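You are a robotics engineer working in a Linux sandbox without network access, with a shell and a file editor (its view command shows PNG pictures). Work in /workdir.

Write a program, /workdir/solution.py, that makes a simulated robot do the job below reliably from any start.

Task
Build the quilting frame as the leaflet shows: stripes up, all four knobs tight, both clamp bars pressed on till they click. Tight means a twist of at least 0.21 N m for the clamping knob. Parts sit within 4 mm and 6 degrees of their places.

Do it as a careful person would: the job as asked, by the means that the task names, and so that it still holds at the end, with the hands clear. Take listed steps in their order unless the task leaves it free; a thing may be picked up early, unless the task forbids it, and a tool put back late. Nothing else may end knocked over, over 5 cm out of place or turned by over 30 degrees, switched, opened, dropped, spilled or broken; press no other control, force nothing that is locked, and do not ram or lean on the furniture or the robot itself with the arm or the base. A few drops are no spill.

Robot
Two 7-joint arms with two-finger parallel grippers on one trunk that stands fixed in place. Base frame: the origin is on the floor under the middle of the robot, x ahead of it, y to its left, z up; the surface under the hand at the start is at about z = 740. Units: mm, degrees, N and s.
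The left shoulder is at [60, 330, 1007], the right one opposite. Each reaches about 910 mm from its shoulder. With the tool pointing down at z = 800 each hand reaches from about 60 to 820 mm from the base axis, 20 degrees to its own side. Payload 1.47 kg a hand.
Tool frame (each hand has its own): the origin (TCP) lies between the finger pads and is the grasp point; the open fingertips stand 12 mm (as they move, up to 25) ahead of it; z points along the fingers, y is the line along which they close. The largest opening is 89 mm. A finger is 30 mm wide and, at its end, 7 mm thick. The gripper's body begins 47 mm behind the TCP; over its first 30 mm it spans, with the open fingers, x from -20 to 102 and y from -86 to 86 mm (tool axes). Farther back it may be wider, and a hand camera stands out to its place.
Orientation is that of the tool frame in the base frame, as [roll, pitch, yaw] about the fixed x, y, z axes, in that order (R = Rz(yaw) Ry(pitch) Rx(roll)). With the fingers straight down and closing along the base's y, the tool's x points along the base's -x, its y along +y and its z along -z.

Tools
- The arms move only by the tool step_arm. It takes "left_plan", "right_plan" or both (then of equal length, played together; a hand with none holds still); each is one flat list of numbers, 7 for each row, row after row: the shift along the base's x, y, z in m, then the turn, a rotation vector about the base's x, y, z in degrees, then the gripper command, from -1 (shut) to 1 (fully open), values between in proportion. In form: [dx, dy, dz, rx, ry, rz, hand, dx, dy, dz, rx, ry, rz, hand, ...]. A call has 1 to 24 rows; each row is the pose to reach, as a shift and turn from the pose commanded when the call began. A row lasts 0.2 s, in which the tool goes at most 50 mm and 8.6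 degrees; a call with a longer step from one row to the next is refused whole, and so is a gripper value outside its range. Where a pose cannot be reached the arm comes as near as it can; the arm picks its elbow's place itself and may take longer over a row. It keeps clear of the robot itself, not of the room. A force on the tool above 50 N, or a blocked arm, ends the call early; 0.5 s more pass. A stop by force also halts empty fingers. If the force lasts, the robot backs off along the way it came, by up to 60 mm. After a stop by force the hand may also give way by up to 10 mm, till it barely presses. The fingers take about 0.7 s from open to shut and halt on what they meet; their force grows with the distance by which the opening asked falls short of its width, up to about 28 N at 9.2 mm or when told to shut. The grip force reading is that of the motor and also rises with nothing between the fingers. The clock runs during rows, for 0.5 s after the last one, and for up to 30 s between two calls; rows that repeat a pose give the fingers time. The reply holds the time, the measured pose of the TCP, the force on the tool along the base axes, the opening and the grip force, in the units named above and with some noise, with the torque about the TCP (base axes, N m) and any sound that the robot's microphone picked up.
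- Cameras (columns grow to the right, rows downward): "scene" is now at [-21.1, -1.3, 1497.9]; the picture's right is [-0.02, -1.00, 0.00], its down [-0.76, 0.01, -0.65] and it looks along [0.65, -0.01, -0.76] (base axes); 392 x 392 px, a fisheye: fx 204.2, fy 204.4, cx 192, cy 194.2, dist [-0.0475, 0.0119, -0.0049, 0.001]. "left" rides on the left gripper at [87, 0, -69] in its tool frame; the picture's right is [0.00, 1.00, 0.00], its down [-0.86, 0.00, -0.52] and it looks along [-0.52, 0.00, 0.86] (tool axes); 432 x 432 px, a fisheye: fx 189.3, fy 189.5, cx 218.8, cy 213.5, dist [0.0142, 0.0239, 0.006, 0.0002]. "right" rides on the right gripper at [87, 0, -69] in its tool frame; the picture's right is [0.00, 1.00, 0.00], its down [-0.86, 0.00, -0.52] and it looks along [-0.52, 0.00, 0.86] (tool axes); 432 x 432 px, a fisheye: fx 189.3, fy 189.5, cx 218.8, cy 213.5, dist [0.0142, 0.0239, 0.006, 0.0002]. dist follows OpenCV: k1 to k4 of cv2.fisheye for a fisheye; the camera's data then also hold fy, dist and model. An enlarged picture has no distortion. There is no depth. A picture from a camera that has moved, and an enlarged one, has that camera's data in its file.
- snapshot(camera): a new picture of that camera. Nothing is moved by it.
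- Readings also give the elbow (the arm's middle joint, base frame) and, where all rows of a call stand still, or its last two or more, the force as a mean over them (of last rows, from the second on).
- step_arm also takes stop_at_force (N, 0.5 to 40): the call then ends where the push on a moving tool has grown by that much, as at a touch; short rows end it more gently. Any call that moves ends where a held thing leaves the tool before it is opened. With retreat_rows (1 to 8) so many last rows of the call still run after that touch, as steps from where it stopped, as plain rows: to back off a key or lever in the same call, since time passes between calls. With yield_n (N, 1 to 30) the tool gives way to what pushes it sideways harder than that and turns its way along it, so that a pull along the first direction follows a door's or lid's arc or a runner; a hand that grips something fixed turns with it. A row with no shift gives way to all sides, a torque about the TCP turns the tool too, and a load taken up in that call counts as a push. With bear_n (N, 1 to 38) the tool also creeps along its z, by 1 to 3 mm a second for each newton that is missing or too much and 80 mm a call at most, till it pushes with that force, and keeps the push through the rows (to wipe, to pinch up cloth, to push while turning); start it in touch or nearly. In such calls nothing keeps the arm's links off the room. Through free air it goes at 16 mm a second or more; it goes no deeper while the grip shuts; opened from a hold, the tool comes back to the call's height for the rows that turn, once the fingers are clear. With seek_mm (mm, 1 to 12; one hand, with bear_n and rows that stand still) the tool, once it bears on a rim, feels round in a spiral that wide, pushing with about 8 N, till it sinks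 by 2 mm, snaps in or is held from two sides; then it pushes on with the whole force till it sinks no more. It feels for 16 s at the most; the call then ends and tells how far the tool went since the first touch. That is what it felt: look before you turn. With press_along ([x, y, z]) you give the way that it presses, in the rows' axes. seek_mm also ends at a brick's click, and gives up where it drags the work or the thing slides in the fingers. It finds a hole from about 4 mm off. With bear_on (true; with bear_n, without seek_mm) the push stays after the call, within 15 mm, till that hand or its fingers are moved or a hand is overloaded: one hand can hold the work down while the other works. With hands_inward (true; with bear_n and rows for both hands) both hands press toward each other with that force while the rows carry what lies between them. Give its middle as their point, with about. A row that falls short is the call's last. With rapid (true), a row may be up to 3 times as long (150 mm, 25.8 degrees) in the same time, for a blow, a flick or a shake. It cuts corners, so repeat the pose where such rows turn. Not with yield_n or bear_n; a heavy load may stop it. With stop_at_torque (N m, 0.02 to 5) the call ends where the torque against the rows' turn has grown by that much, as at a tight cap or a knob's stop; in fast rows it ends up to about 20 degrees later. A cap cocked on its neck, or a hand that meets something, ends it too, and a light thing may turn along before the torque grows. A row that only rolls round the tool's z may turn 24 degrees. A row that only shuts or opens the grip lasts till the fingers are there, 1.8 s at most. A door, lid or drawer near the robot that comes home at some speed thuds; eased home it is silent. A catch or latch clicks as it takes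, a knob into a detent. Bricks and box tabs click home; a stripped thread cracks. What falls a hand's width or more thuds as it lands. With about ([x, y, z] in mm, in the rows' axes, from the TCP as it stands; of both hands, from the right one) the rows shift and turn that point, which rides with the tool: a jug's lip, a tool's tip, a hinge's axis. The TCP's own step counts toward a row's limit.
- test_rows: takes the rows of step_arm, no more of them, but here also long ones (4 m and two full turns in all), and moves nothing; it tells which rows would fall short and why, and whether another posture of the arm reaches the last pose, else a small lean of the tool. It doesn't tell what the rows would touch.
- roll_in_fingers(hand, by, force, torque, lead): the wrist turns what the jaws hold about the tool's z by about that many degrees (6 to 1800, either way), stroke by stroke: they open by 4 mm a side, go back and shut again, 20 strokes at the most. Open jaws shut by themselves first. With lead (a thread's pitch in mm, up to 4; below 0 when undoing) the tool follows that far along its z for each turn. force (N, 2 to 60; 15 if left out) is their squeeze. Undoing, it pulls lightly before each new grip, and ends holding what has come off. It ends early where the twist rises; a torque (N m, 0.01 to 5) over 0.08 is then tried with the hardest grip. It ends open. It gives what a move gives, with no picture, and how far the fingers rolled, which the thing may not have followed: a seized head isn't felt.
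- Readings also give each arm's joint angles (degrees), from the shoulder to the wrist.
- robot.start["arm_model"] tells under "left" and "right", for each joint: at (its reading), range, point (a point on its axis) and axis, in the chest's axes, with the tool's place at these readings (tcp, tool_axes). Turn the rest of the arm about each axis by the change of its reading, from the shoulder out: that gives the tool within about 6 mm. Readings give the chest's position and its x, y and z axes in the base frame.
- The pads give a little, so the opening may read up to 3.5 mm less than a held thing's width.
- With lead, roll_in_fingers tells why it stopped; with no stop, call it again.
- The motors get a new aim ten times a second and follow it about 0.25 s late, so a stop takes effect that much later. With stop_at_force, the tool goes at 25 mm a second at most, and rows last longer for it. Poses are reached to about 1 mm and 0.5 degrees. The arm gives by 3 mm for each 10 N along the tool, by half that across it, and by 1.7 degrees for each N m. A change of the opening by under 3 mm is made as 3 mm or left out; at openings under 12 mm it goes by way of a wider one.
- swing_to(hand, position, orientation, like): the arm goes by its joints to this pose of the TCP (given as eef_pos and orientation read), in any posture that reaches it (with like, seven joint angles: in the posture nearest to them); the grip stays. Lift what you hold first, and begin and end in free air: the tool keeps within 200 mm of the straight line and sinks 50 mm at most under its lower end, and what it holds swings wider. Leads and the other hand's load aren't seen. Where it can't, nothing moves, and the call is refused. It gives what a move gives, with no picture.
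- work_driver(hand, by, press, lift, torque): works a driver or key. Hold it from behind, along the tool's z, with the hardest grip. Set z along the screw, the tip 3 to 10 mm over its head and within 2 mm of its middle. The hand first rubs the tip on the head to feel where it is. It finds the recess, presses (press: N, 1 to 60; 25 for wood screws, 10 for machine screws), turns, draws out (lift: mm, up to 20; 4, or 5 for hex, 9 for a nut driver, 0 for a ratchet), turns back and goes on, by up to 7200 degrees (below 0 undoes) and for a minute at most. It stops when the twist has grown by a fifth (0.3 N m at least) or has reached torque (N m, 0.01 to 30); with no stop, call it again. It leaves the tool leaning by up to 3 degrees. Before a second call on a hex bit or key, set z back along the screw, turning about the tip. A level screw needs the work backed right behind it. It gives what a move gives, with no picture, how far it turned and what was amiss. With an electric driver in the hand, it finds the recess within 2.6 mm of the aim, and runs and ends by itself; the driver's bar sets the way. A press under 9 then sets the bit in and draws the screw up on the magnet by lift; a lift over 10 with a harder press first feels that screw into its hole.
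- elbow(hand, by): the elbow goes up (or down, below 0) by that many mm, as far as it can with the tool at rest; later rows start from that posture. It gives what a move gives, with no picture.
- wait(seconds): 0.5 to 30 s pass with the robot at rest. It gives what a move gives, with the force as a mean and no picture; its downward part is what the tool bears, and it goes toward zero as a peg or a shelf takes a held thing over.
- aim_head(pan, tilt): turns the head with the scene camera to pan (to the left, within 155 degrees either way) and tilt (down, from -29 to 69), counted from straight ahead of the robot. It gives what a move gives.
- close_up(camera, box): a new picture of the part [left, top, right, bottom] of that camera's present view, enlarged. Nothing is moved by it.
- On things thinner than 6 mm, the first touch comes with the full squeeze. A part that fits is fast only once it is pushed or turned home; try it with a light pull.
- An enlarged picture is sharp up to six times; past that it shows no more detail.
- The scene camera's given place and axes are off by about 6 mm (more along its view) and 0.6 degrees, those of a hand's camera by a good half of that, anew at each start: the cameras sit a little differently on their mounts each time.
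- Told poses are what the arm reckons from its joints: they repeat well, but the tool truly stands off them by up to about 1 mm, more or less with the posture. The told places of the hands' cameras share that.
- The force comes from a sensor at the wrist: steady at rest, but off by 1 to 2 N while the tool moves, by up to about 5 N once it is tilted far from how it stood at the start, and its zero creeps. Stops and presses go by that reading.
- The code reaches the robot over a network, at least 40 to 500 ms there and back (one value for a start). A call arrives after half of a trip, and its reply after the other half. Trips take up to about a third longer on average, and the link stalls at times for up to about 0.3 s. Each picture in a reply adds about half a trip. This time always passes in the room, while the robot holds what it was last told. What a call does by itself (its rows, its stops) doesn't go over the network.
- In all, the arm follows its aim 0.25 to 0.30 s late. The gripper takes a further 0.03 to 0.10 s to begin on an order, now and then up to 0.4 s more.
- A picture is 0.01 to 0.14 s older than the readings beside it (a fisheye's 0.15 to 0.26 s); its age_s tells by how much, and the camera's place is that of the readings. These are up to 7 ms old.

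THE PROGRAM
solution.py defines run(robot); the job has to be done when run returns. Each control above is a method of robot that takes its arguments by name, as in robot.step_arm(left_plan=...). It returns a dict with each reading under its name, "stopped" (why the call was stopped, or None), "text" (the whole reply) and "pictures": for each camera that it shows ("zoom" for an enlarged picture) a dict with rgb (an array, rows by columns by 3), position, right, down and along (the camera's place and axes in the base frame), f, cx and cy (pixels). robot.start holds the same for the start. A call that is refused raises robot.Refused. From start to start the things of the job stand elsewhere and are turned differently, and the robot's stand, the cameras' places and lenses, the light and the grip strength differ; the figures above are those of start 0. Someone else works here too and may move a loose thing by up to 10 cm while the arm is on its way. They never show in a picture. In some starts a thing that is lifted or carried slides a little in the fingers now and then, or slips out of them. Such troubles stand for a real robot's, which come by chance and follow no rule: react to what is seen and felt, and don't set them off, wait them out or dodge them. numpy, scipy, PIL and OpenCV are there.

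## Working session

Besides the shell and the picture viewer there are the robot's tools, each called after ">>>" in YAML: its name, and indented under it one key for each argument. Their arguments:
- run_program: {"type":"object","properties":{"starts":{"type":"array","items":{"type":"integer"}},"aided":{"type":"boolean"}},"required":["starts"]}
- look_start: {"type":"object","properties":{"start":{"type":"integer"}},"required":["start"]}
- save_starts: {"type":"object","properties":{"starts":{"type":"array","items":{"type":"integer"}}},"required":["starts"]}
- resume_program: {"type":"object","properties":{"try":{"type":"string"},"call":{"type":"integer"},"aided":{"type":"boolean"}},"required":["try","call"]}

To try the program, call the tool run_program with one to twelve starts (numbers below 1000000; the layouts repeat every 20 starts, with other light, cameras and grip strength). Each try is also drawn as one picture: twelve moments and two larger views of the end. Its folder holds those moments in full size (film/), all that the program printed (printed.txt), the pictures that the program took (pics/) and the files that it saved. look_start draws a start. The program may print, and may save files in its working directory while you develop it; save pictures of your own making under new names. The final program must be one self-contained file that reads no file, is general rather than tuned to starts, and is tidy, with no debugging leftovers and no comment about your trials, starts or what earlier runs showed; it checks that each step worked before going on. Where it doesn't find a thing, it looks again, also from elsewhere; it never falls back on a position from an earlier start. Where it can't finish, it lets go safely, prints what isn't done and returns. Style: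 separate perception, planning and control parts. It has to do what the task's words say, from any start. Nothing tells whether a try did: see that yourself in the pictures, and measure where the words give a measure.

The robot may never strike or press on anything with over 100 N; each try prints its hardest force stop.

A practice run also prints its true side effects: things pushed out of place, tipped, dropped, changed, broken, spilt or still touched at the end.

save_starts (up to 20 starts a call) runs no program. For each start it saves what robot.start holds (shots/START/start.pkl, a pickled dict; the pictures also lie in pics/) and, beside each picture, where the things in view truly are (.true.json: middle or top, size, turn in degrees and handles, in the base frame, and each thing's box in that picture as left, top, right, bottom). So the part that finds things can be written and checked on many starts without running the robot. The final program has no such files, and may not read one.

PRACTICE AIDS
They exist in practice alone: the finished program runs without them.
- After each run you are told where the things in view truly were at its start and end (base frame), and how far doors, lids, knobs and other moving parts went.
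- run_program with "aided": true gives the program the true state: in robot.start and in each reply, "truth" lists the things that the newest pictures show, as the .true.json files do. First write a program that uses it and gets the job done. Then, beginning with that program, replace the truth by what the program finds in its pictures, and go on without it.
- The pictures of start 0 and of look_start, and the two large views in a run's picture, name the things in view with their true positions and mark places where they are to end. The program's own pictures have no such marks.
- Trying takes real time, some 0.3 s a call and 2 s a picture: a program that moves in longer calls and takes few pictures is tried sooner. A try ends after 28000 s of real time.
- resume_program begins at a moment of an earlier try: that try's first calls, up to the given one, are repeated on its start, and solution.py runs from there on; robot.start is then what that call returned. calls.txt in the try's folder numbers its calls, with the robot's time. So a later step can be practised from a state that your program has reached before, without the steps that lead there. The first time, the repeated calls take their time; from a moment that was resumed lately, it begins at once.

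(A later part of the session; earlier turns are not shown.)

```bash
cd /workdir; cat src/a_geometry.py
```

```text
"""Builds the quilting frame: four legs, two short rails, two long rails, four knobs, two clamp bars.

Lengths are in mm and angles in degrees. A pose is a 4 x 4 matrix, in the robot's base frame unless
its name says otherwise. The file has four parts: models, perception, planning and control.
"""
import itertools
from collections import Counter
from dataclasses import dataclass
from functools import lru_cache, partial

import cv2
import numpy as np
from scipy.optimize import least_squares
from scipy.spatial import KDTree
from scipy.spatial.transform import Rotation

# ======================================================================================
# Models: geometry, the parts, the hand
# ======================================================================================

X, Y, Z = np.eye(3)
inverse = np.linalg.inv


def length(v):
    return np.linalg.norm(v, axis=-1)


def unit(v):
    return np.asarray(v, float) / np.maximum(length(v), 1e-12)[..., None]


def wrap(angle):
    return (angle + 180.0) % 360.0 - 180.0


def angle_between(a, b):
    return float(np.degrees(np.arccos(np.clip(unit(a) @ unit(b), -1, 1))))


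def heading(v):
    return float(np.degrees(np.arctan2(v[1], v[0])))


def motion(step):
    """The pose (or poses) for a shift and a rotation vector, six numbers each."""
    step = np.asarray(step, float)
    result = np.zeros(step.shape[:-1] + (4, 4))
    result[..., :3, :3] = Rotation.from_rotvec(step[..., 3:], degrees=True).as_matrix()
    result[..., :3, 3] = step[..., :3]
    result[..., 3, 3] = 1
    return result


def step_of(pose):
    """The shift and the rotation vector of a pose."""
    return np.r_[pose[:3, 3], Rotation.from_matrix(pose[:3, :3]).as_rotvec(degrees=True)]


def shift(x, y, z):
    return motion([x, y, z, 0, 0, 0])


def turn(axis, angle):
    return motion(np.r_[0, 0, 0, unit(axis) * angle])


def placed(pose, position):
    """The same orientation at another position."""
    result = np.array(pose)
    result[..., :3, 3] = position
    return result


def turn_onto(a, b):
    """The smallest rotation that brings direction a onto direction b."""
    axis = np.cross(a, b)
    if length(axis) < 1e-9:
        axis = np.cross(a, X if abs(unit(a)[0]) < 0.9 else Y)
    return turn(axis, angle_between(a, b))


def carry(pose, points):
    return np.asarray(points, float) @ pose[:3, :3].T + pose[:3, 3]


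def tilt(pose):
    return angle_between(pose[:3, 2], Z)


PAINTS = WOOD, BROWN, MAROON, PURPLE, TEAL, STRIPES, GREY, DARK = range(8)


@dataclass
class Shape:
    """A union of convex solids, with samples along its edges and on its faces."""
    edges: np.ndarray   # point, tangent, the normals of the two faces that meet there, and the way to
    #                     the middle of the edge's rounding
    skin: np.ndarray    # point and normal
    paint: np.ndarray   # the paint at each skin sample
    solids: list        # each as planes: outward normal and offset

    def __add__(self, other):
        return Shape(np.concatenate([self.edges, other.edges]), np.concatenate([self.skin, other.skin]),
                     np.concatenate([self.paint, other.paint]), self.solids + other.solids)

    def at(self, pose):
        edges, skin = self.edges @ pose[:3, :3].T, self.skin @ pose[:3, :3].T
        edges[:, 0] += pose[:3, 3]
        skin[:, 0] += pose[:3, 3]
        back = inverse(pose)
        return Shape(edges, skin, self.paint, [planes @ back for planes in self.solids])

    @property
    def points(self):
        return np.concatenate([self.edges[:, 0], self.skin[:, 0]])


NOTHING = Shape(np.zeros((0, 5, 3)), np.zeros((0, 2, 3)), np.zeros(0, int), [])


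def union(shapes):
    return sum(shapes, NOTHING)


def along(a, b, spacing):
    """Evenly spread points between a and b."""
    count = max(1, int(round(length(b - a) / spacing)))
    return a + (b - a) * ((np.arange(count) + 0.5) / count)[:, None]


def samples(points, *vectors):
    return np.stack(np.broadcast_arrays(points, *vectors), 1)


def prism(outline, low, high, paint, spacing=4.0, rounding=0.0):
    """A convex counter-clockwise outline drawn out along z; its short edges are sampled more densely."""
    corners = np.c_[outline, np.zeros(len(outline))]
    sides = np.roll(corners, -1, 0) - corners
    normals = unit(np.cross(sides, Z))
    edges, skin = [], []
    for corner, side, normal, before in zip(corners, sides, normals, np.roll(normals, 1, 0)):
        rim = along(corner, corner + side, np.sqrt(length(side) + 2))
        post = along(corner + low * Z, corner + high * Z, np.sqrt(high - low + 2))
        edges += [samples(rim + low * Z, unit(side), normal, -Z, rounding * (Z - normal)),
                  samples(rim + high * Z, unit(side), normal, Z, -rounding * (Z + normal)),
                  samples(post, Z, normal, before, -rounding * (normal + before) * (normal @ before < 0.5))]
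        wall = along(corner, corner + side, 2 * spacing)[:, None] + along(low * Z, high * Z, 2 * spacing)
        skin.append(samples(wall.reshape(-1, 3), normal))
    planes = np.r_[np.c_[normals, -(normals * corners).sum(1)], [[0, 0, 1, -high], [0, 0, -1, low]]]
    near, size = corners.min(0), np.ptp(corners, axis=0)
    cap = (near + along(0 * X, size * X, 1.5 * spacing)[:, None] + along(0 * Y, size * Y, 1.5 * spacing)).reshape(-1, 3)
    cap = cap[depth(planes[:-2], cap) < -1]
    skin = np.concatenate(skin + [samples(cap + low * Z, -Z), samples(cap + high * Z, Z)])
    return Shape(np.concatenate(edges), skin, np.full(len(skin), paint), [planes])


def depth(planes, points):
    """How far each point is outside a convex solid; negative inside."""
    return (points @ planes[:, :3].T + planes[:, 3]).max(-1)


def rectangle(dx, dy, x=0.0, y=0.0):
    return np.array([[-dx, -dy], [dx, -dy], [dx, dy], [-dx, dy]]) / 2 + [x, y]


def circle(diameter, x=0.0, y=0.0, count=16):
    angles = np.arange(count) * 2 * np.pi / count
    return np.c_[np.cos(angles), np.sin(angles)] * diameter / 2 / np.cos(np.pi / count) + [x, y]


def marked(shape, outline, height, paint, spacing=3.5):
    """The shape with a hole's mouth or a patch of paint on its face at that height."""
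    patch = prism(outline, height, height, paint, spacing)
    normal = np.sign(height) * Z
    rim = patch.edges[(patch.edges[:, 3, 2] > 0.5)]
    rim[:, 2:4] = normal
    inside = patch.skin[patch.skin[:, 1] @ normal > 0.5]
    keep = depth(patch.solids[0], shape.skin[:, 0]) > 1
    return Shape(np.concatenate([shape.edges, rim]), np.concatenate([shape.skin[keep], inside]),
                 np.r_[shape.paint[keep], [paint] * len(inside)], shape.solids)


def rail_shape(size, hole):
    shape = prism(rectangle(size, 26), -6, 6, WOOD, 4, 0.3)
    for x, height in itertools.product((-hole, hole), (-6, 6)):
        shape = marked(shape, circle(9.1, x), height, DARK)
    return shape


def long_rail_shape():
    shape = marked(rail_shape(280, 115), rectangle(170, 25.9), 6, STRIPES, 6)
    return marked(marked(shape, circle(8.6, -50), 6, DARK), circle(8.6, 50), 6, DARK)


def base_shape():
    shape = prism(rectangle(190, 280), -11, 11, BROWN, 10, 0.5)
    for x, y in itertools.product((-72, 72), (-115, 115)):
        shape = marked(shape, rectangle(20.8, 20.8, x, y), 11, DARK, 2.5)
    return shape


def knob_shape():
    head = prism(circle(29.6, count=28), -3.3, 8.5, PURPLE, 3, 0.9)
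    boss = prism(circle(19.5, count=24), -8.5, -3.3, PURPLE, 4, 0.9)
    return marked(marked(head + boss, circle(8.5), 8.15, DARK), circle(8.5), -8.15, DARK)


def bar_shape():
    pegs = [prism(circle(4.5, x, count=10), -14, -6, GREY, 3, 0.5) for x in (-50, 50)]
    return prism(rectangle(164.5, 20), -6, 6, TEAL, 3.5, 1.5) + union(pegs)


def leg_shape():
    return prism(rectangle(20, 20), -54, 21, WOOD, 4, 0.9) + prism(circle(7.9), 21, 55, GREY, 4, 0.6)


def rest_shape():
    ribs = [prism(rectangle(10, 40, x), 3, 14, WOOD, 5) for x in (-72, 72)]
    return prism(rectangle(160, 40), 0, 3, WOOD, 5) + union(ribs)


def leaflet_shape():
    return prism(rectangle(297, 420, 148.5), -1, 1, GREY, 10).at(turn(Y, -63))


@dataclass(eq=False)
class Kind:
    """What is known of one kind of thing. Its z axis points up when it is in its place."""
    name: str
    shape: Shape
    count: int
    symmetry: int                           # it looks the same after so many degrees about its z
    lays: tuple = ((0, 0),)                 # roll and pitch of the ways in which it may lie
    grip_axes: tuple = ()                   # the axes along which the fingers can close on it
    holds: tuple = ((0, 0, 0),)             # points to grip it at, best first
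    two_sided: bool = False                 # it is the same upside down


def points_along(*distances):
    return ((0, 0, 0),) + tuple((sign * x, 0, 0) for x in distances for sign in (1, -1))


MAT = Kind("mat", prism(rectangle(310, 820), -8, 0, MAROON, 25), 1, 180)
LEAFLET = Kind("leaflet", leaflet_shape(), 1, 360)
REST = Kind("bar rest", rest_shape(), 2, 180)
BASE = Kind("base", base_shape(), 1, 180)
LEG = Kind("leg", leg_shape(), 4, 90, ((0, 0), (0, 90)), (0, 1), ((0, 0, -8), (0, 0, 4)))
SHORT_RAIL = Kind("short rail", rail_shape(190, 72), 2, 180, ((0, 0), (90, 0)), (1, 2),
                  points_along(20, 40, 60, 80), two_sided=True)
LONG_RAIL = Kind("long rail", long_rail_shape(), 2, 180, ((0, 0), (90, 0), (180, 0)), (1, 2),
                 points_along(25, 50, 75, 100, 120))
KNOB = Kind("knob", knob_shape(), 4, 0, ((0, 0), (0, 45), (0, 90), (0, 135), (0, 180)), (), ((0, 0, 2),))
BAR = Kind("clamp bar", bar_shape(), 2, 180, ((0, 0), (45, 0), (90, 0), (135, 0), (180, 0)), (1, 2),
           points_along(20, 70))
PARTS = LEG, SHORT_RAIL, LONG_RAIL, KNOB, BAR

TABLE_TOP = 740.0
MAT_TOP = TABLE_TOP + 8
CAMERA = np.array([87.0, 0.0, -69.0])       # the hand camera's place in the tool frame
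WIDE_OPEN = 89.0


def fingertip(opening):
    """How far the fingertips stand ahead of the tool point."""
    return float(np.interp(opening, [30, 50, 73, 89], [25, 22.7, 18, 12]))


@lru_cache(maxsize=None)
def hand_shape(opening):
    """Fingers, palm, camera and wrist in the tool frame; the first six solids are the fingers."""
    gap, tip = opening / 2, fingertip(opening)
    knuckle = float(np.interp(opening, [0, 30, 55, 89], [55, 65, 75, 86]))
    outlines = [(rectangle(7, 12, gap + 3.5, tip - 6), 15), (rectangle(11.5, 28, gap + 5.75, tip - 26), 15),
                ([[gap + 2, -60], [knuckle, -80], [knuckle, -47], [gap + 18, tip - 36], [gap + 2, tip - 38]], 16)]
    sideways = turn([1, 1, 1], 120)
    finger = union(prism(np.array(outline, float), -half, half, DARK, 2.5).at(sideways) for outline, half in outlines)
    body = [(rectangle(40, 104), -80, -47), (rectangle(74, 104), -155, -62), (rectangle(30, 70, -45), -125, -78),
            (rectangle(32, 34, 87), -105, -60), (rectangle(70, 44, 62), -140, -85), (circle(110, count=8), -300, -150)]
    return finger + finger.at(turn(Z, 180)) + union(prism(*solid, DARK, 6.5) for solid in body)


@dataclass(eq=False)
class Thing:
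    kind: Kind
    pose: np.ndarray
    score: float = 0.0

    @property
    def shape(self):
        return self.kind.shape.at(self.pose)

    @property
    def position(self):
        return self.pose[:3, 3]
```

```bash
cd /workdir; cat src/b_perception.py
```

```text
# ======================================================================================
# Perception: fitting the models to pictures
# ======================================================================================

RANDOM = np.random.default_rng(0)
DIRECTIONS = 8                      # edge directions told apart
LEVELS = 5                          # sizes of the evidence maps, each half of the one before
UNKNOWN = 0.3                       # evidence where the picture shows nothing of the table
MAT_COLOUR = np.array([0, 0.36, 0.26], np.float32)
NUDGES = motion(np.r_[np.zeros((1, 6)), 0.01 * np.eye(6)])
ON_FLAT = np.array([1, 1, 0.02, 0, 0, 1])       # the freedom of a thing that lies flat


def ramp(value, low, high):
    return np.clip((value - low) / (high - low), 0, 1)


def smoothed(rgb):
    return cv2.GaussianBlur(rgb.astype(np.float32), (0, 0), 0.7) + 12


def opposed(rgb):
    """Brightness, warmth (red against blue) and magenta (red and blue against green) of each pixel."""
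    red, green, blue = rgb.transpose(2, 0, 1)
    return np.dstack([(red + green + blue) / 3, red - blue, (red + blue) / 2 - green])


def colour_cast(rgb):
    """The camera's colour cast, judged by the mat; None where too little of it is in view."""
    colours = opposed(np.log(smoothed(rgb))).reshape(-1, 3)
    mat = colours[(colours[:, 2] > 0.17) & (colours[:, 1] > 0.1)]
    return (np.median(mat, 0) - MAT_COLOUR) * np.float32([0, 1, 1]) if len(mat) > 0.03 * len(colours) else None


def paint_maps(colours, hole_pixels):
    """How much each pixel looks like each paint."""
    bright, warm, magenta = colours.transpose(2, 0, 1)
    violet = magenta - 0.7 * warm
    size = int(hole_pixels) | 1
    dent = cv2.morphologyEx(bright, cv2.MORPH_BLACKHAT, np.ones((size, size), np.uint8))
    timber = ramp(warm, 0.08, 0.2) * ramp(magenta, 0.13, 0.06)
    neutral = ramp(abs(magenta), 0.13, 0.07)
    return [timber * ramp(magenta, 0.06, -0.02), timber * ramp(magenta, -0.08, -0.03),
            ramp(magenta, 0.1, 0.18) * ramp(violet, 0.2, 0.1), ramp(magenta, 0.1, 0.2) * ramp(violet, 0.09, 0.2),
            ramp(-magenta - 0.5 * warm, 0.1, 0.3) * ramp(magenta, -0.05, -0.13), neutral * ramp(warm, 0.1, -0.03),
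            neutral * ramp(warm, 0.25, 0.12) * ramp(warm, -0.45, -0.3), ramp(dent, 0.12, 0.4)]


def edge_maps(image):
    """How strong an edge runs through each pixel in each direction."""
    dx, dy = (cv2.Sobel(image, cv2.CV_32F, *order, scale=1 / 8) for order in ((1, 0), (0, 1)))
    xx, yy, xy = (dx * dx).sum(2), (dy * dy).sum(2), (dx * dy).sum(2)
    strength = np.sqrt(xx + yy)
    crest = ramp(strength / (cv2.dilate(strength, np.ones((3, 3))) + 1e-6), 0.5, 0.85)
    strength, across = ramp(strength, 0.012, 0.06) * crest, np.arctan2(2 * xy, xx - yy)
    return [strength * ramp(-np.cos(across - 2 * np.pi * k / DIRECTIONS), 0.55, 0.9) for k in range(DIRECTIONS)]


def blocked(eye, points, solids, margin):
    """Which points lie behind one of the solids, each grown by the margin, as seen from the eye."""
    rays = points - eye
    result = np.zeros(len(points), bool)
    for planes in solids:
        height, rate = planes[:, :3] @ eye + planes[:, 3] - margin, rays @ planes[:, :3].T
        meet = -height / np.where(abs(rate) < 1e-9, 1e-9, rate)
        result |= np.where(rate <= -1e-9, meet, 0).max(1) < np.where(rate > -1e-9, meet, 1).min(1).clip(max=1)
    return result


def camera_pose(picture):
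    axes = np.array([picture[name] for name in ("right", "down", "along")], float).T
    pose = shift(*picture["position"])
    pose[:3, :3] = Rotation.from_matrix(axes).as_matrix()
    return pose


def fisheye_pixels(picture, rays):
    """Where rays, given in the camera's axes, fall in a fisheye picture."""
    radius = np.maximum(length(rays[..., :2]), 1e-9)
    angle = np.arctan2(radius, rays[..., 2])
    scale = angle * np.polyval(np.r_[picture["dist"][::-1], 1], np.minimum(angle, 1.5) ** 2) / radius
    return rays[..., :2] * scale[..., None] * [picture["f"], picture["fy"]] + [picture["cx"], picture["cy"]]


class View:
    """A pinhole picture with maps of its edges and paints."""

    def __init__(self, rgb, cast, camera, focal, centre, distance, hand=(), shown=True):
        self.camera, self.eye, self.focal, self.centre = camera, camera[:3, 3], focal, np.array(centre)
        self.hand = list(hand)
        colours, linear = opposed(np.log(smoothed(rgb))) - cast, opposed(smoothed(rgb))
        self.image = linear * np.float32([1, 1, 2]) / cv2.GaussianBlur(linear[..., 0], (0, 0), 12)[..., None]
        self.size = np.array(colours.shape[1::-1])
        coarse = self.rays(np.stack(np.meshgrid(*(np.arange(2, n, 4) for n in self.size)), -1))
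        covered = blocked(self.eye, self.eye + 500 * coarse.reshape(-1, 3), self.hand, 1.0).reshape(coarse.shape[:2])
        self.shown = (cv2.resize(covered.astype(np.uint8), tuple(self.size)) == 0) & shown
        maps = np.dstack(edge_maps(self.image) + paint_maps(colours, 30 * focal / distance))
        maps[~self.shown] = UNKNOWN
        maps[[0, -1]] = maps[:, [0, -1]] = UNKNOWN
        self.maps = [(255 * maps).astype(np.uint8)]
        for _ in range(1, LEVELS):
            self.maps.append(cv2.pyrDown(cv2.dilate(self.maps[-1], np.ones((3, 3)))))

    @classmethod
    def overhead(cls, picture, camera, cast, middle, hand=(), pixels=640, mm=1.4):
        """A fisheye picture redrawn as if it were taken straight down, around a point of the table."""
        eye = camera[:3, 3]
        level, height = placed(turn(X, 180), eye), eye[2] - MAT_TOP
        centre = pixels / 2 - (middle[:2] - eye[:2]) * [1, -1] / mm
        u, v = np.meshgrid(np.arange(pixels) - centre[0], np.arange(pixels) - centre[1])
        source = fisheye_pixels(picture, np.dstack([u, -v, np.full(u.shape, -height / mm)]) @ camera[:3, :3])
        rgb = cv2.remap(picture["rgb"], source.astype(np.float32), None, cv2.INTER_CUBIC)
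        side = len(picture["rgb"])
        shown = length(source - side / 2) < 0.48 * side
        return cls(rgb, cast, level, height / mm, centre, height, hand, shown)

    def rays(self, pixels):
        flat = (pixels - self.centre) / self.focal
        return unit(np.concatenate([flat, np.ones_like(flat[..., :1])], -1)) @ self.camera[:3, :3].T

    def project(self, points):
        local = (points - self.eye) @ self.camera[:3, :3]
        return local[..., :2] * (self.focal / np.maximum(local[..., 2:], 1)) + self.centre

    def scale(self, point):
        """Pixels for each mm at that point."""
        return self.focal / max((point - self.eye) @ self.camera[:3, 2], 30)

    def sees(self, points):
        pixels = self.project(points)
        inside = ((pixels > 3) & (pixels < self.size - 4)).all(-1)
        u, v = np.clip(pixels, 0, self.size - 1).astype(int).T
        return inside & self.shown[v, u]

    def evidence(self, pixels, channel, level):
        maps = self.maps[level]
        cell = np.clip(pixels / 2 ** level + 0.5, 0, np.array(maps.shape[1::-1]) - 1).astype(np.int32)
        return maps[cell[..., 1], cell[..., 0], channel] / np.float32(255)

    def visible(self, shape, pose, others=()):
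        """The shape cut down to the samples that this view shows."""
        def exposed(points):
            world = carry(pose, points)
            return self.sees(world) & ~blocked(eye, points, shape.solids, -0.4) & ~blocked(self.eye, world, others, -0.4)

        eye = carry(inverse(pose), self.eye)
        edges = shape.edges[outlined(shape.edges, eye)]
        skin = (unit(eye - shape.skin[:, 0]) * shape.skin[:, 1]).sum(1) > 0.15
        skin[skin] = exposed(shape.skin[skin, 0])
        return Shape(rounded(edges[exposed(edges[:, 0])], eye), shape.skin[skin], shape.paint[skin], shape.solids)


def outlined(edges, eye):
    """Which edge samples show as a line from the eye (or eyes): outlines, and creases seen squarely."""
    sight = unit(eye[..., None, :] - edges[:, 0])
    first, second = (sight * edges[:, 2]).sum(-1), (sight * edges[:, 3]).sum(-1)
    bend = (edges[:, 2] * edges[:, 3]).sum(1)
    return (first * second < 0) | (np.minimum(first, second) > 0.2) & ((bend < 0.5) | (bend > 0.9999))


def rounded(edges, eye):
    """The edge samples moved to where their rounding shows them from the eye."""
    point, tangent, first, second, inward = edges.transpose(1, 0, 2)
    outward, aside = unit(first + second), unit(np.cross(eye - point, tangent))
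    aside *= np.sign((aside * outward).sum(1, keepdims=True))
    crease = ((eye - point) * first).sum(1) * ((eye - point) * second).sum(1) > 0
    point = point + inward + length(inward)[:, None] / np.sqrt(2) * np.where(crease[:, None], outward, aside)
    return np.stack([point, tangent, first, second, 0 * inward], 1)


def pixels_at(view, poses, points):
    return view.project(points @ poses[:, :3, :3].transpose(0, 2, 1) + poses[:, None, :3, 3])


def eyes_at(view, poses):
    return ((view.eye - poses[:, None, :3, 3]) @ poses[:, :3, :3])[:, 0]


def paint_score(view, shape, poses, level):
    """For each pose, how well the paints in the picture agree with the shape, from 0 to 1."""
    facing = eyes_at(view, poses) @ shape.skin[:, 1].T > (shape.skin[:, 0] * shape.skin[:, 1]).sum(1)
    weight = facing / np.bincount(shape.paint, minlength=len(PAINTS))[shape.paint] ** 0.75
    seen = view.evidence(pixels_at(view, poses, shape.skin[:, 0]), DIRECTIONS + shape.paint, level)
    return ((seen * weight).sum(1) + 0.1 * UNKNOWN) / (weight.sum(1) + 0.1)


def edge_score(view, shape, poses, level, weight):
    """For each pose, how much of the shape's edges the picture shows, from 0 to 1."""
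    pixels = pixels_at(view, poses, shape.edges[:, 0])
    tangent = pixels_at(view, poses, shape.edges[:, 0] + shape.edges[:, 1]) - pixels
    direction = np.rint(np.arctan2(tangent[..., 1], tangent[..., 0]) * DIRECTIONS / np.pi).astype(int) % DIRECTIONS
    return ((view.evidence(pixels, direction, level) * weight).sum(1) + 3 * UNKNOWN) / (weight.sum(-1) + 3)


def thinned(shape, edges, each_paint):
    """The shape with at most so many edge samples, and so many skin samples of each paint."""
    def some(indices, count):
        return RANDOM.permutation(indices)[:count]

    skin = np.concatenate([some(np.flatnonzero(shape.paint == paint), each_paint) for paint in PAINTS])
    return Shape(some(shape.edges, edges), shape.skin[skin], shape.paint[skin], shape.solids)


def climb(views, shape, pose, spread, others=()):
    """A random search, from wide to narrow, for the pose near this one that the views support best."""
    reach = spread[:3].max()
    for index in range(int(np.clip(np.log(reach / 0.4) / np.log(1.3), 3, 16))):
        if index % 3 == 0:
            shown = [thinned(view.visible(shape, pose, others), 110, 16) for view in views]
            moves = [(pixels_at(view, pose @ NUDGES, part.edges[:, 0]) / view.scale(pose[:3, 3])).reshape(7, -1)
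                     for view, part in zip(views, shown)]
            slopes = np.concatenate([move[1:] - move[0] for move in moves], 1) / 0.01
            stiffness = slopes @ slopes.T / max(slopes.shape[1], 1)
        scatter = inverse(np.diag(1 / np.maximum(spread, 1e-3) ** 2) + stiffness / reach ** 2)
        steps = RANDOM.normal(size=(190, 6)) @ np.linalg.cholesky(scatter).T
        steps[:41] = np.outer(np.linspace(-4, 4, 41), spread * [1, 0, 0, 0, 0, 0])
        poses, total = pose @ motion(steps), 0
        for view, part in zip(views, shown):
            level = int(np.clip(np.log2(reach * view.scale(pose[:3, 3]) / 1.2), 0, LEVELS - 1))
            total += 2 * edge_score(view, part, poses, level, np.ones(len(part.edges)))
            total += paint_score(view, part, poses, max(level - 1, 0))
        slide = steps[np.argmax(total[:41] - 1e-3 * abs(np.arange(-20, 21)))]
        step = steps[41 + np.argsort(total[41:])[-6:]].mean(0)
        pose, reach = pose @ motion(slide if abs(slide[0]) > 2 * reach else step), reach / 1.3
    return pose


def find_edges(view, edges, pose, window):
    """For each edge sample the picture's edge within the window: pixel, normal, pixels per mm and strength."""
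    points, tangents = carry(pose, edges[:, 0]), edges[:, 1] @ pose[:3, :3].T
    pixels = view.project(points)
    tangent = unit(view.project(points + 0.1 * tangents) - pixels)
    normal = tangent[:, ::-1] * [-1, 1]
    aside = unit(np.cross(view.eye - points, tangents))
    scale = 10 * abs(((view.project(points + 0.1 * aside) - pixels) * normal).sum(1))
    window = np.maximum(window * scale, 1.2)[:, None]
    half = int(min(2 * window.max(), 40)) + 2
    offsets = np.arange(-half, half + 1.0)
    grid = (pixels[:, None, None] + offsets[:, None, None] * normal[:, None, None]
            + np.array([-1.5, 0, 1.5])[:, None] * tangent[:, None, None]).reshape(len(edges), -1, 2)
    profile = cv2.remap(view.image, grid.astype(np.float32), None, cv2.INTER_LINEAR, borderMode=cv2.BORDER_REPLICATE)
    profile = profile.reshape(len(edges), -1, 3, 3).mean(2)
    slope = length(profile[:, 2:] - profile[:, :-2]) / 2
    before, here, after, offsets = slope[:, :-2], slope[:, 1:-1], slope[:, 2:], offsets[2:-2]
    merit = np.sqrt(np.minimum(here, 0.15)) * (here >= after) * (here > before) * np.exp(-0.5 * (offsets / window) ** 2)
    best = np.arange(len(edges)), merit.argmax(1)
    exact = 0.5 * (before[best] - after[best]) / np.minimum(before[best] - 2 * here[best] + after[best], -1e-6)
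    found = pixels + (offsets[best[1]] + np.clip(exact, -0.5, 0.5))[:, None] * normal
    return found, normal, scale, ramp(here[best], 0.012, 0.06) * (merit[best] > 0)


def refine(views, shape, pose, spread, others=(), expected=None):
    """The pose that lays the shape's edges on those of the pictures, held near the expected one by the spread."""
    expected = pose if expected is None else expected
    for window in (2.0, 1.4, 1.0, 0.7, 0.5):
        shown = [(view, view.visible(shape, pose, others).edges) for view in views]
        matches = [(view, edges[:, 0], find_edges(view, edges, pose, window)) for view, edges in shown if len(edges)]
        for _ in range(3):
            matrix = np.diag(1 / np.maximum(spread, 1e-3) ** 2)
            pull = -matrix @ step_of(inverse(expected) @ pose)
            for view, points, (found, normal, scale, strength) in matches:
                misses = ((pixels_at(view, pose @ NUDGES, points) - found) * normal).sum(-1) / scale
                slopes, noise = (misses[1:] - misses[0]) / 0.01, np.hypot(0.6, 1.0 / scale)
                weight = strength / noise ** 2 / (1 + (misses[0] / np.maximum(0.5 * window, 0.5 / scale)) ** 2)
                matrix += slopes * weight @ slopes.T
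                pull -= slopes * weight @ misses[0]
            pose = pose @ motion(np.linalg.solve(matrix, pull))
    return pose


def support(views, shape, pose, others=()):
    """How well the views bear a pose out, from 0 to 1, and the weight of the evidence for it."""
    hits, paints = [np.zeros(0)], []
    for view in views:
        part = view.visible(shape, pose, others)
        if len(part.edges):
            found, _, scale, strength = find_edges(view, part.edges, pose, 0.5)
            miss = length(found - view.project(carry(pose, part.edges[:, 0])))
            hits.append(np.sqrt(strength) * ramp(miss / np.maximum(0.5 * scale, 0.8), 2, 1))
            paints.append(paint_score(view, part, pose[None], 0)[0])
    hits = np.concatenate(hits)
    if len(hits) < 15:
        return 0.0, -np.inf
    paint = np.mean(paints)
    return float(hits.mean() * ramp(paint, 0.1, 0.65)), float((hits - 0.5).sum() + len(hits) * (paint - 0.8) / 2)


def best_fit(views, shape, starts, spread, others=()):
    """The best pose found from any of the starts, and its support."""
    fits = []
    for start in starts:
        pose = refine(views, shape, climb(views, shape, start, spread, others), spread, others)
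        fits.append((pose, *support(views, shape, pose, others)))
    return max(fits, key=lambda fit: fit[2])[:2]


def spreads(mm, degrees):
    return np.repeat([mm, degrees], 3).astype(float)


def lying(kind, lay, yaw, floor):
    """The pose of a thing that lies in that way on a floor, over the origin."""
    pose = turn(Z, yaw) @ turn(Y, lay[1]) @ turn(X, lay[0])
    return placed(pose, [0, 0, floor - carry(pose, kind.shape.points)[:, 2].min()])


def sweep(view, kind, lay, floor, spots, others):
    """The best few poses of a thing that lies in one way, out of all headings and spots."""
    def rough_score(part, poses, weight):
        return edge_score(view, part, poses, level, weight) * paint_score(view, part, poses, level - 1)

    pose, shape = lying(kind, lay, 0, floor), kind.shape
    above = carry(inverse(pose), [0, 0, 1e6])
    edges, skin = (~blocked(above, part[:, 0], shape.solids, -0.4) for part in (shape.edges, shape.skin))
    shape = Shape(shape.edges[edges], shape.skin[skin], shape.paint[skin], shape.solids)
    few, many = thinned(shape, 0, 10), thinned(shape, 160, 24)
    few.edges = RANDOM.permutation(shape.edges[outlined(shape.edges, above)])[:24]
    radius = length(carry(placed(pose, 0), shape.points)[:, :2]).max()
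    level = 2 if radius < 200 else 3
    spots = np.c_[spots, np.full(len(spots), pose[2, 3])]
    spots = spots[view.sees(spots)]
    paints = set(shape.paint) - {DARK}
    spots = spots[np.max([view.evidence(view.project(spots), DIRECTIONS + paint, 2) for paint in paints], 0) > 0.5]
    spots = spots[~blocked(view.eye, spots + 8 * Z, others, -3)]
    trials = []
    for yaw in np.arange(0, (360 if any(lay) else kind.symmetry) + 1e-3, min(np.degrees(2.5 * 2 ** level / radius), 30)):
        poses = placed(np.tile(turn(Z, yaw) @ pose, (len(spots), 1, 1)), spots)
        trials.append(poses[np.argsort(rough_score(few, poses, np.ones(len(few.edges))))[-80:]])
    poses = np.concatenate(trials)
    scores = np.concatenate([rough_score(many, chunk, outlined(many.edges, eyes_at(view, chunk)))
                             for chunk in np.array_split(poses, 6)])
    best = []
    for index in np.argsort(-scores)[:600]:
        if all(length(poses[index, :3, 3] - other[:3, 3]) > 14 for other, _ in best):
            best.append((poses[index], scores[index]))
    return best


def search(views, kind, spots, floors, lays, known):
    """Things of one kind that wide views show at these spots, apart from known things; the likeliest first."""
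    others, shape, found = solids_of(known), kind.shape, []
    spread = spreads(5, 10) * ([1, 1, 0.3, 0.4, 0.4, 1] if kind in PARTS else ON_FLAT)
    for view in views:
        starts = [start for lay in lays for floor in floors for start in sweep(view, kind, lay, floor, spots, others)]
        for start, _ in sorted(starts, key=lambda start: -start[1])[:2 * kind.count + 2 * len(lays)]:
            pose, score = best_fit([view], shape, [start], spread, others)
            if carry(pose, shape.points)[:, 2].min() > TABLE_TOP - 7:
                found.append(Thing(kind, pose, score * trust(view, shape, pose, others)))
    found = distinct(found, known)[:2 * kind.count + 2]
    for thing in found:
        weights = np.array([trust(view, shape, thing.pose, others) ** 4 for view in views])
        scores = [best_fit([view], shape, [thing.pose], spread * 0.6, others)[1] if weight > 0.05 else 0
                  for view, weight in zip(views, weights)]
        thing.score = (thing.score + weights @ scores) / (1 + weights.sum())
    return distinct(found, known)


def trust(view, shape, pose, others):
    """How good a look a view gives at a thing: whole and from above is best."""
    points = carry(pose, shape.edges[outlined(shape.edges, carry(inverse(pose), view.eye)), 0])
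    shown = np.mean(view.sees(points) & ~blocked(view.eye, points, others, -1))
    return ramp(shown, 0.1, 0.9) * ramp(angle_between(view.eye - pose[:3, 3], Z), 100, 35)


def distinct(things, known):
    kept = []
    for thing in sorted(things, key=lambda thing: -thing.score):
        if not any(overlap(thing, other) for other in kept + list(known)):
            kept.append(thing)
    return kept


def solids_of(things):
    return [planes for thing in things for planes in thing.shape.solids]


def overlap(first, second):
    """Whether two things would take up much the same room."""
    points = first.shape.points
    inside = np.min([depth(planes, points) for planes in second.shape.solids], 0)
    return np.mean(inside < 5) > 0.3 if first.kind is second.kind else np.mean(inside < -3) > 0.08


def find_mat(views):
    """The mat, from the rectangle around the maroon that overhead views show."""
    points = []
    for view in views:
        maroon = cv2.erode(view.maps[0][..., DIRECTIONS + MAROON], np.ones((7, 7))) > 200
        rays = view.rays(np.argwhere(maroon)[::5, ::-1])
        steep = rays[:, 2] < -0.55
        points.append((view.eye + rays[steep] * ((MAT_TOP - view.eye[2]) / rays[steep, 2:]))[:, :2])
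    points = np.concatenate(points).astype(np.float32)
    if len(points) < 1000:
        return None
    middle, size, angle = cv2.minAreaRect(points)
    yaw = wrap(2 * (angle + 90 * (size[0] > size[1]))) / 2
    return Thing(MAT, shift(*middle, MAT_TOP) @ turn(Z, yaw), 1.0)


def find_leaflet(views, mat, known):
    """The leaflet, which stands somewhere behind the mat."""
    starts = [mat.pose @ shift(x, y, TABLE_TOP - MAT_TOP) for x in (190, 230) for y in range(-160, 161, 80)]
    return Thing(LEAFLET, *best_fit(views, LEAFLET.shape, starts, np.array([20, 35, 0, 0, 0, 5]), solids_of(known)))


def attitudes(kind):
    """Turns of a part after which it may look much the same from afar."""
    if kind is KNOB:
        return [turn(Z, yaw) @ turn(X, roll) for roll, count in ((0, 1), (55, 5), (110, 6), (180, 1))
                for yaw in np.arange(count) * 360 / count]
    if kind is LEG:
        return [turn(Z, yaw) for yaw in (0, 30, 60)]
    return [turn(X, roll) for roll in {BAR: range(0, 360, 45), LONG_RAIL: (0, 180)}.get(kind, (0,))]


def pin_down(views, thing, mm, others=()):
    """The thing's pose from close views, when it is known to within about so many mm."""
    shape, starts = thing.kind.shape, [thing.pose @ attitude for attitude in attitudes(thing.kind)]
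    pose, _ = best_fit(views, shape, starts * (1 + (len(starts) < 3)), spreads(mm, 15), others)
    return Thing(thing.kind, *best_fit(views, shape, [pose, pose], spreads(2.5, 6), others))


def calibrate(views, base):
    """The correction to a hand camera's told pose that makes its views of the base agree, and the base."""
    corners = np.array([[x, y, 11] for x in (-72, 72) for y in (-115, 115)], float)
    seen = []
    for view in views:
        pose, score = best_fit([view], BASE.shape, [base.pose] * 4, np.array([8, 8, 8, 0.5, 0.5, 1.5]))
        if score > 0.72:
            seen.append((view.camera, carry(inverse(view.camera) @ pose, corners)))

    def base_pose(values):
        return base.pose @ motion([values[6], values[7], 0, 0, 0, values[8]])

    def misses(values):
        wanted = carry(base_pose(values), corners)
        errors = [carry(camera @ motion(values[:6]), points) - wanted for camera, points in seen]
        return np.r_[np.ravel(errors) / 0.5, values[:6] / spreads(4, 0.4)]

    if len(seen) < 3:
        return None
    fit = least_squares(misses, np.zeros(9), loss="soft_l1")
    return (motion(fit.x[:6]), base_pose(fit.x)) if abs(fit.fun).mean() < 1.5 else None


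def tiles(pixels, pad, side, widest):
    """One or two square boxes of a picture that cover these pixels."""
    longer = pixels[:, np.ptp(pixels, axis=0).argmax()]
    first = longer <= (longer.min() + longer.max()) / 2
    for group in [pixels[first], pixels[~first]] if np.ptp(longer) > widest else [pixels]:
        half = np.clip(np.ptp(group, axis=0).max() / 2 + pad, 36, 130)
        middle = np.clip((group.min(0) + group.max(0)) / 2, half, side - 1 - half)
        yield [int(value) for value in (*(middle - half), *(middle + half))]


def levelled(pose):
    return placed(turn_onto(pose[:3, 2], Z) @ pose, pose[:3, 3])


def displacement(shape, first, second):
    """How far the farthest point of a shape moves from one pose to another."""
    return length(carry(first, shape.points) - carry(second, shape.points)).max()


def fit_resting(views, thing, others):
    """The exact pose of a loose part; one that is nearly level on the mat or the table is taken to be so."""
    shape = thing.kind.shape
    pose = refine(views, shape, thing.pose, spreads(1.5, 2), others)
    if thing.kind.two_sided and pose[2, 2] < 0:
        pose = pose @ turn(X, 180)
    level = levelled(pose)
    bottom = carry(level, shape.points)[:, 2].min()
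    for floor in (MAT_TOP, TABLE_TOP):
        if displacement(shape, pose, level) < 2.5 and abs(bottom - floor) < 3.5:
            return refine(views, shape, shift(0, 0, floor - bottom) @ level, np.array([2, 2, 0.2, 0.1, 0.1, 3]), others)
    return pose


def fit_held(views, tool, load, others):
    """The pose in the tool frame of a part in the fingers, which may have slid or turned, and its support."""
    pads = shift(0, 0, 18)
    shape, start = load.kind.shape.at(inverse(pads) @ load.pose), tool @ pads
    pose = refine(views, shape, start, np.array([1.5, 1.0, 0.3, 1.0, 2.0, 1.0]), others)
    score, evidence = support(views, shape, pose, others)
    rolls = (0, 0, 0, -25, 25, -50, 50) if load.kind is BAR else (0, 0)
    wide = np.array([3, 1, 3, 8, 8, 2]) * [1 + 3 * (load.kind.symmetry == 180), 1, 1, 1, 1, 1]
    other, other_score = best_fit(views, shape, [start @ turn(X, roll) for roll in rolls], wide, others)
    if support(views, shape, other, others)[1] > evidence + 8:
        pose, score = other, other_score
    return inverse(tool) @ pose @ inverse(pads) @ load.pose, score


def fit_frame(views, shape, pose, mm, others):
    """The pose of something that stands level at a known height, and its support."""
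    found, score = best_fit(views, shape, [pose] * 2, spreads(mm, mm / 3) * ON_FLAT, others)
    return placed(levelled(found), [*found[:2, 3], pose[2, 3]]), score
```

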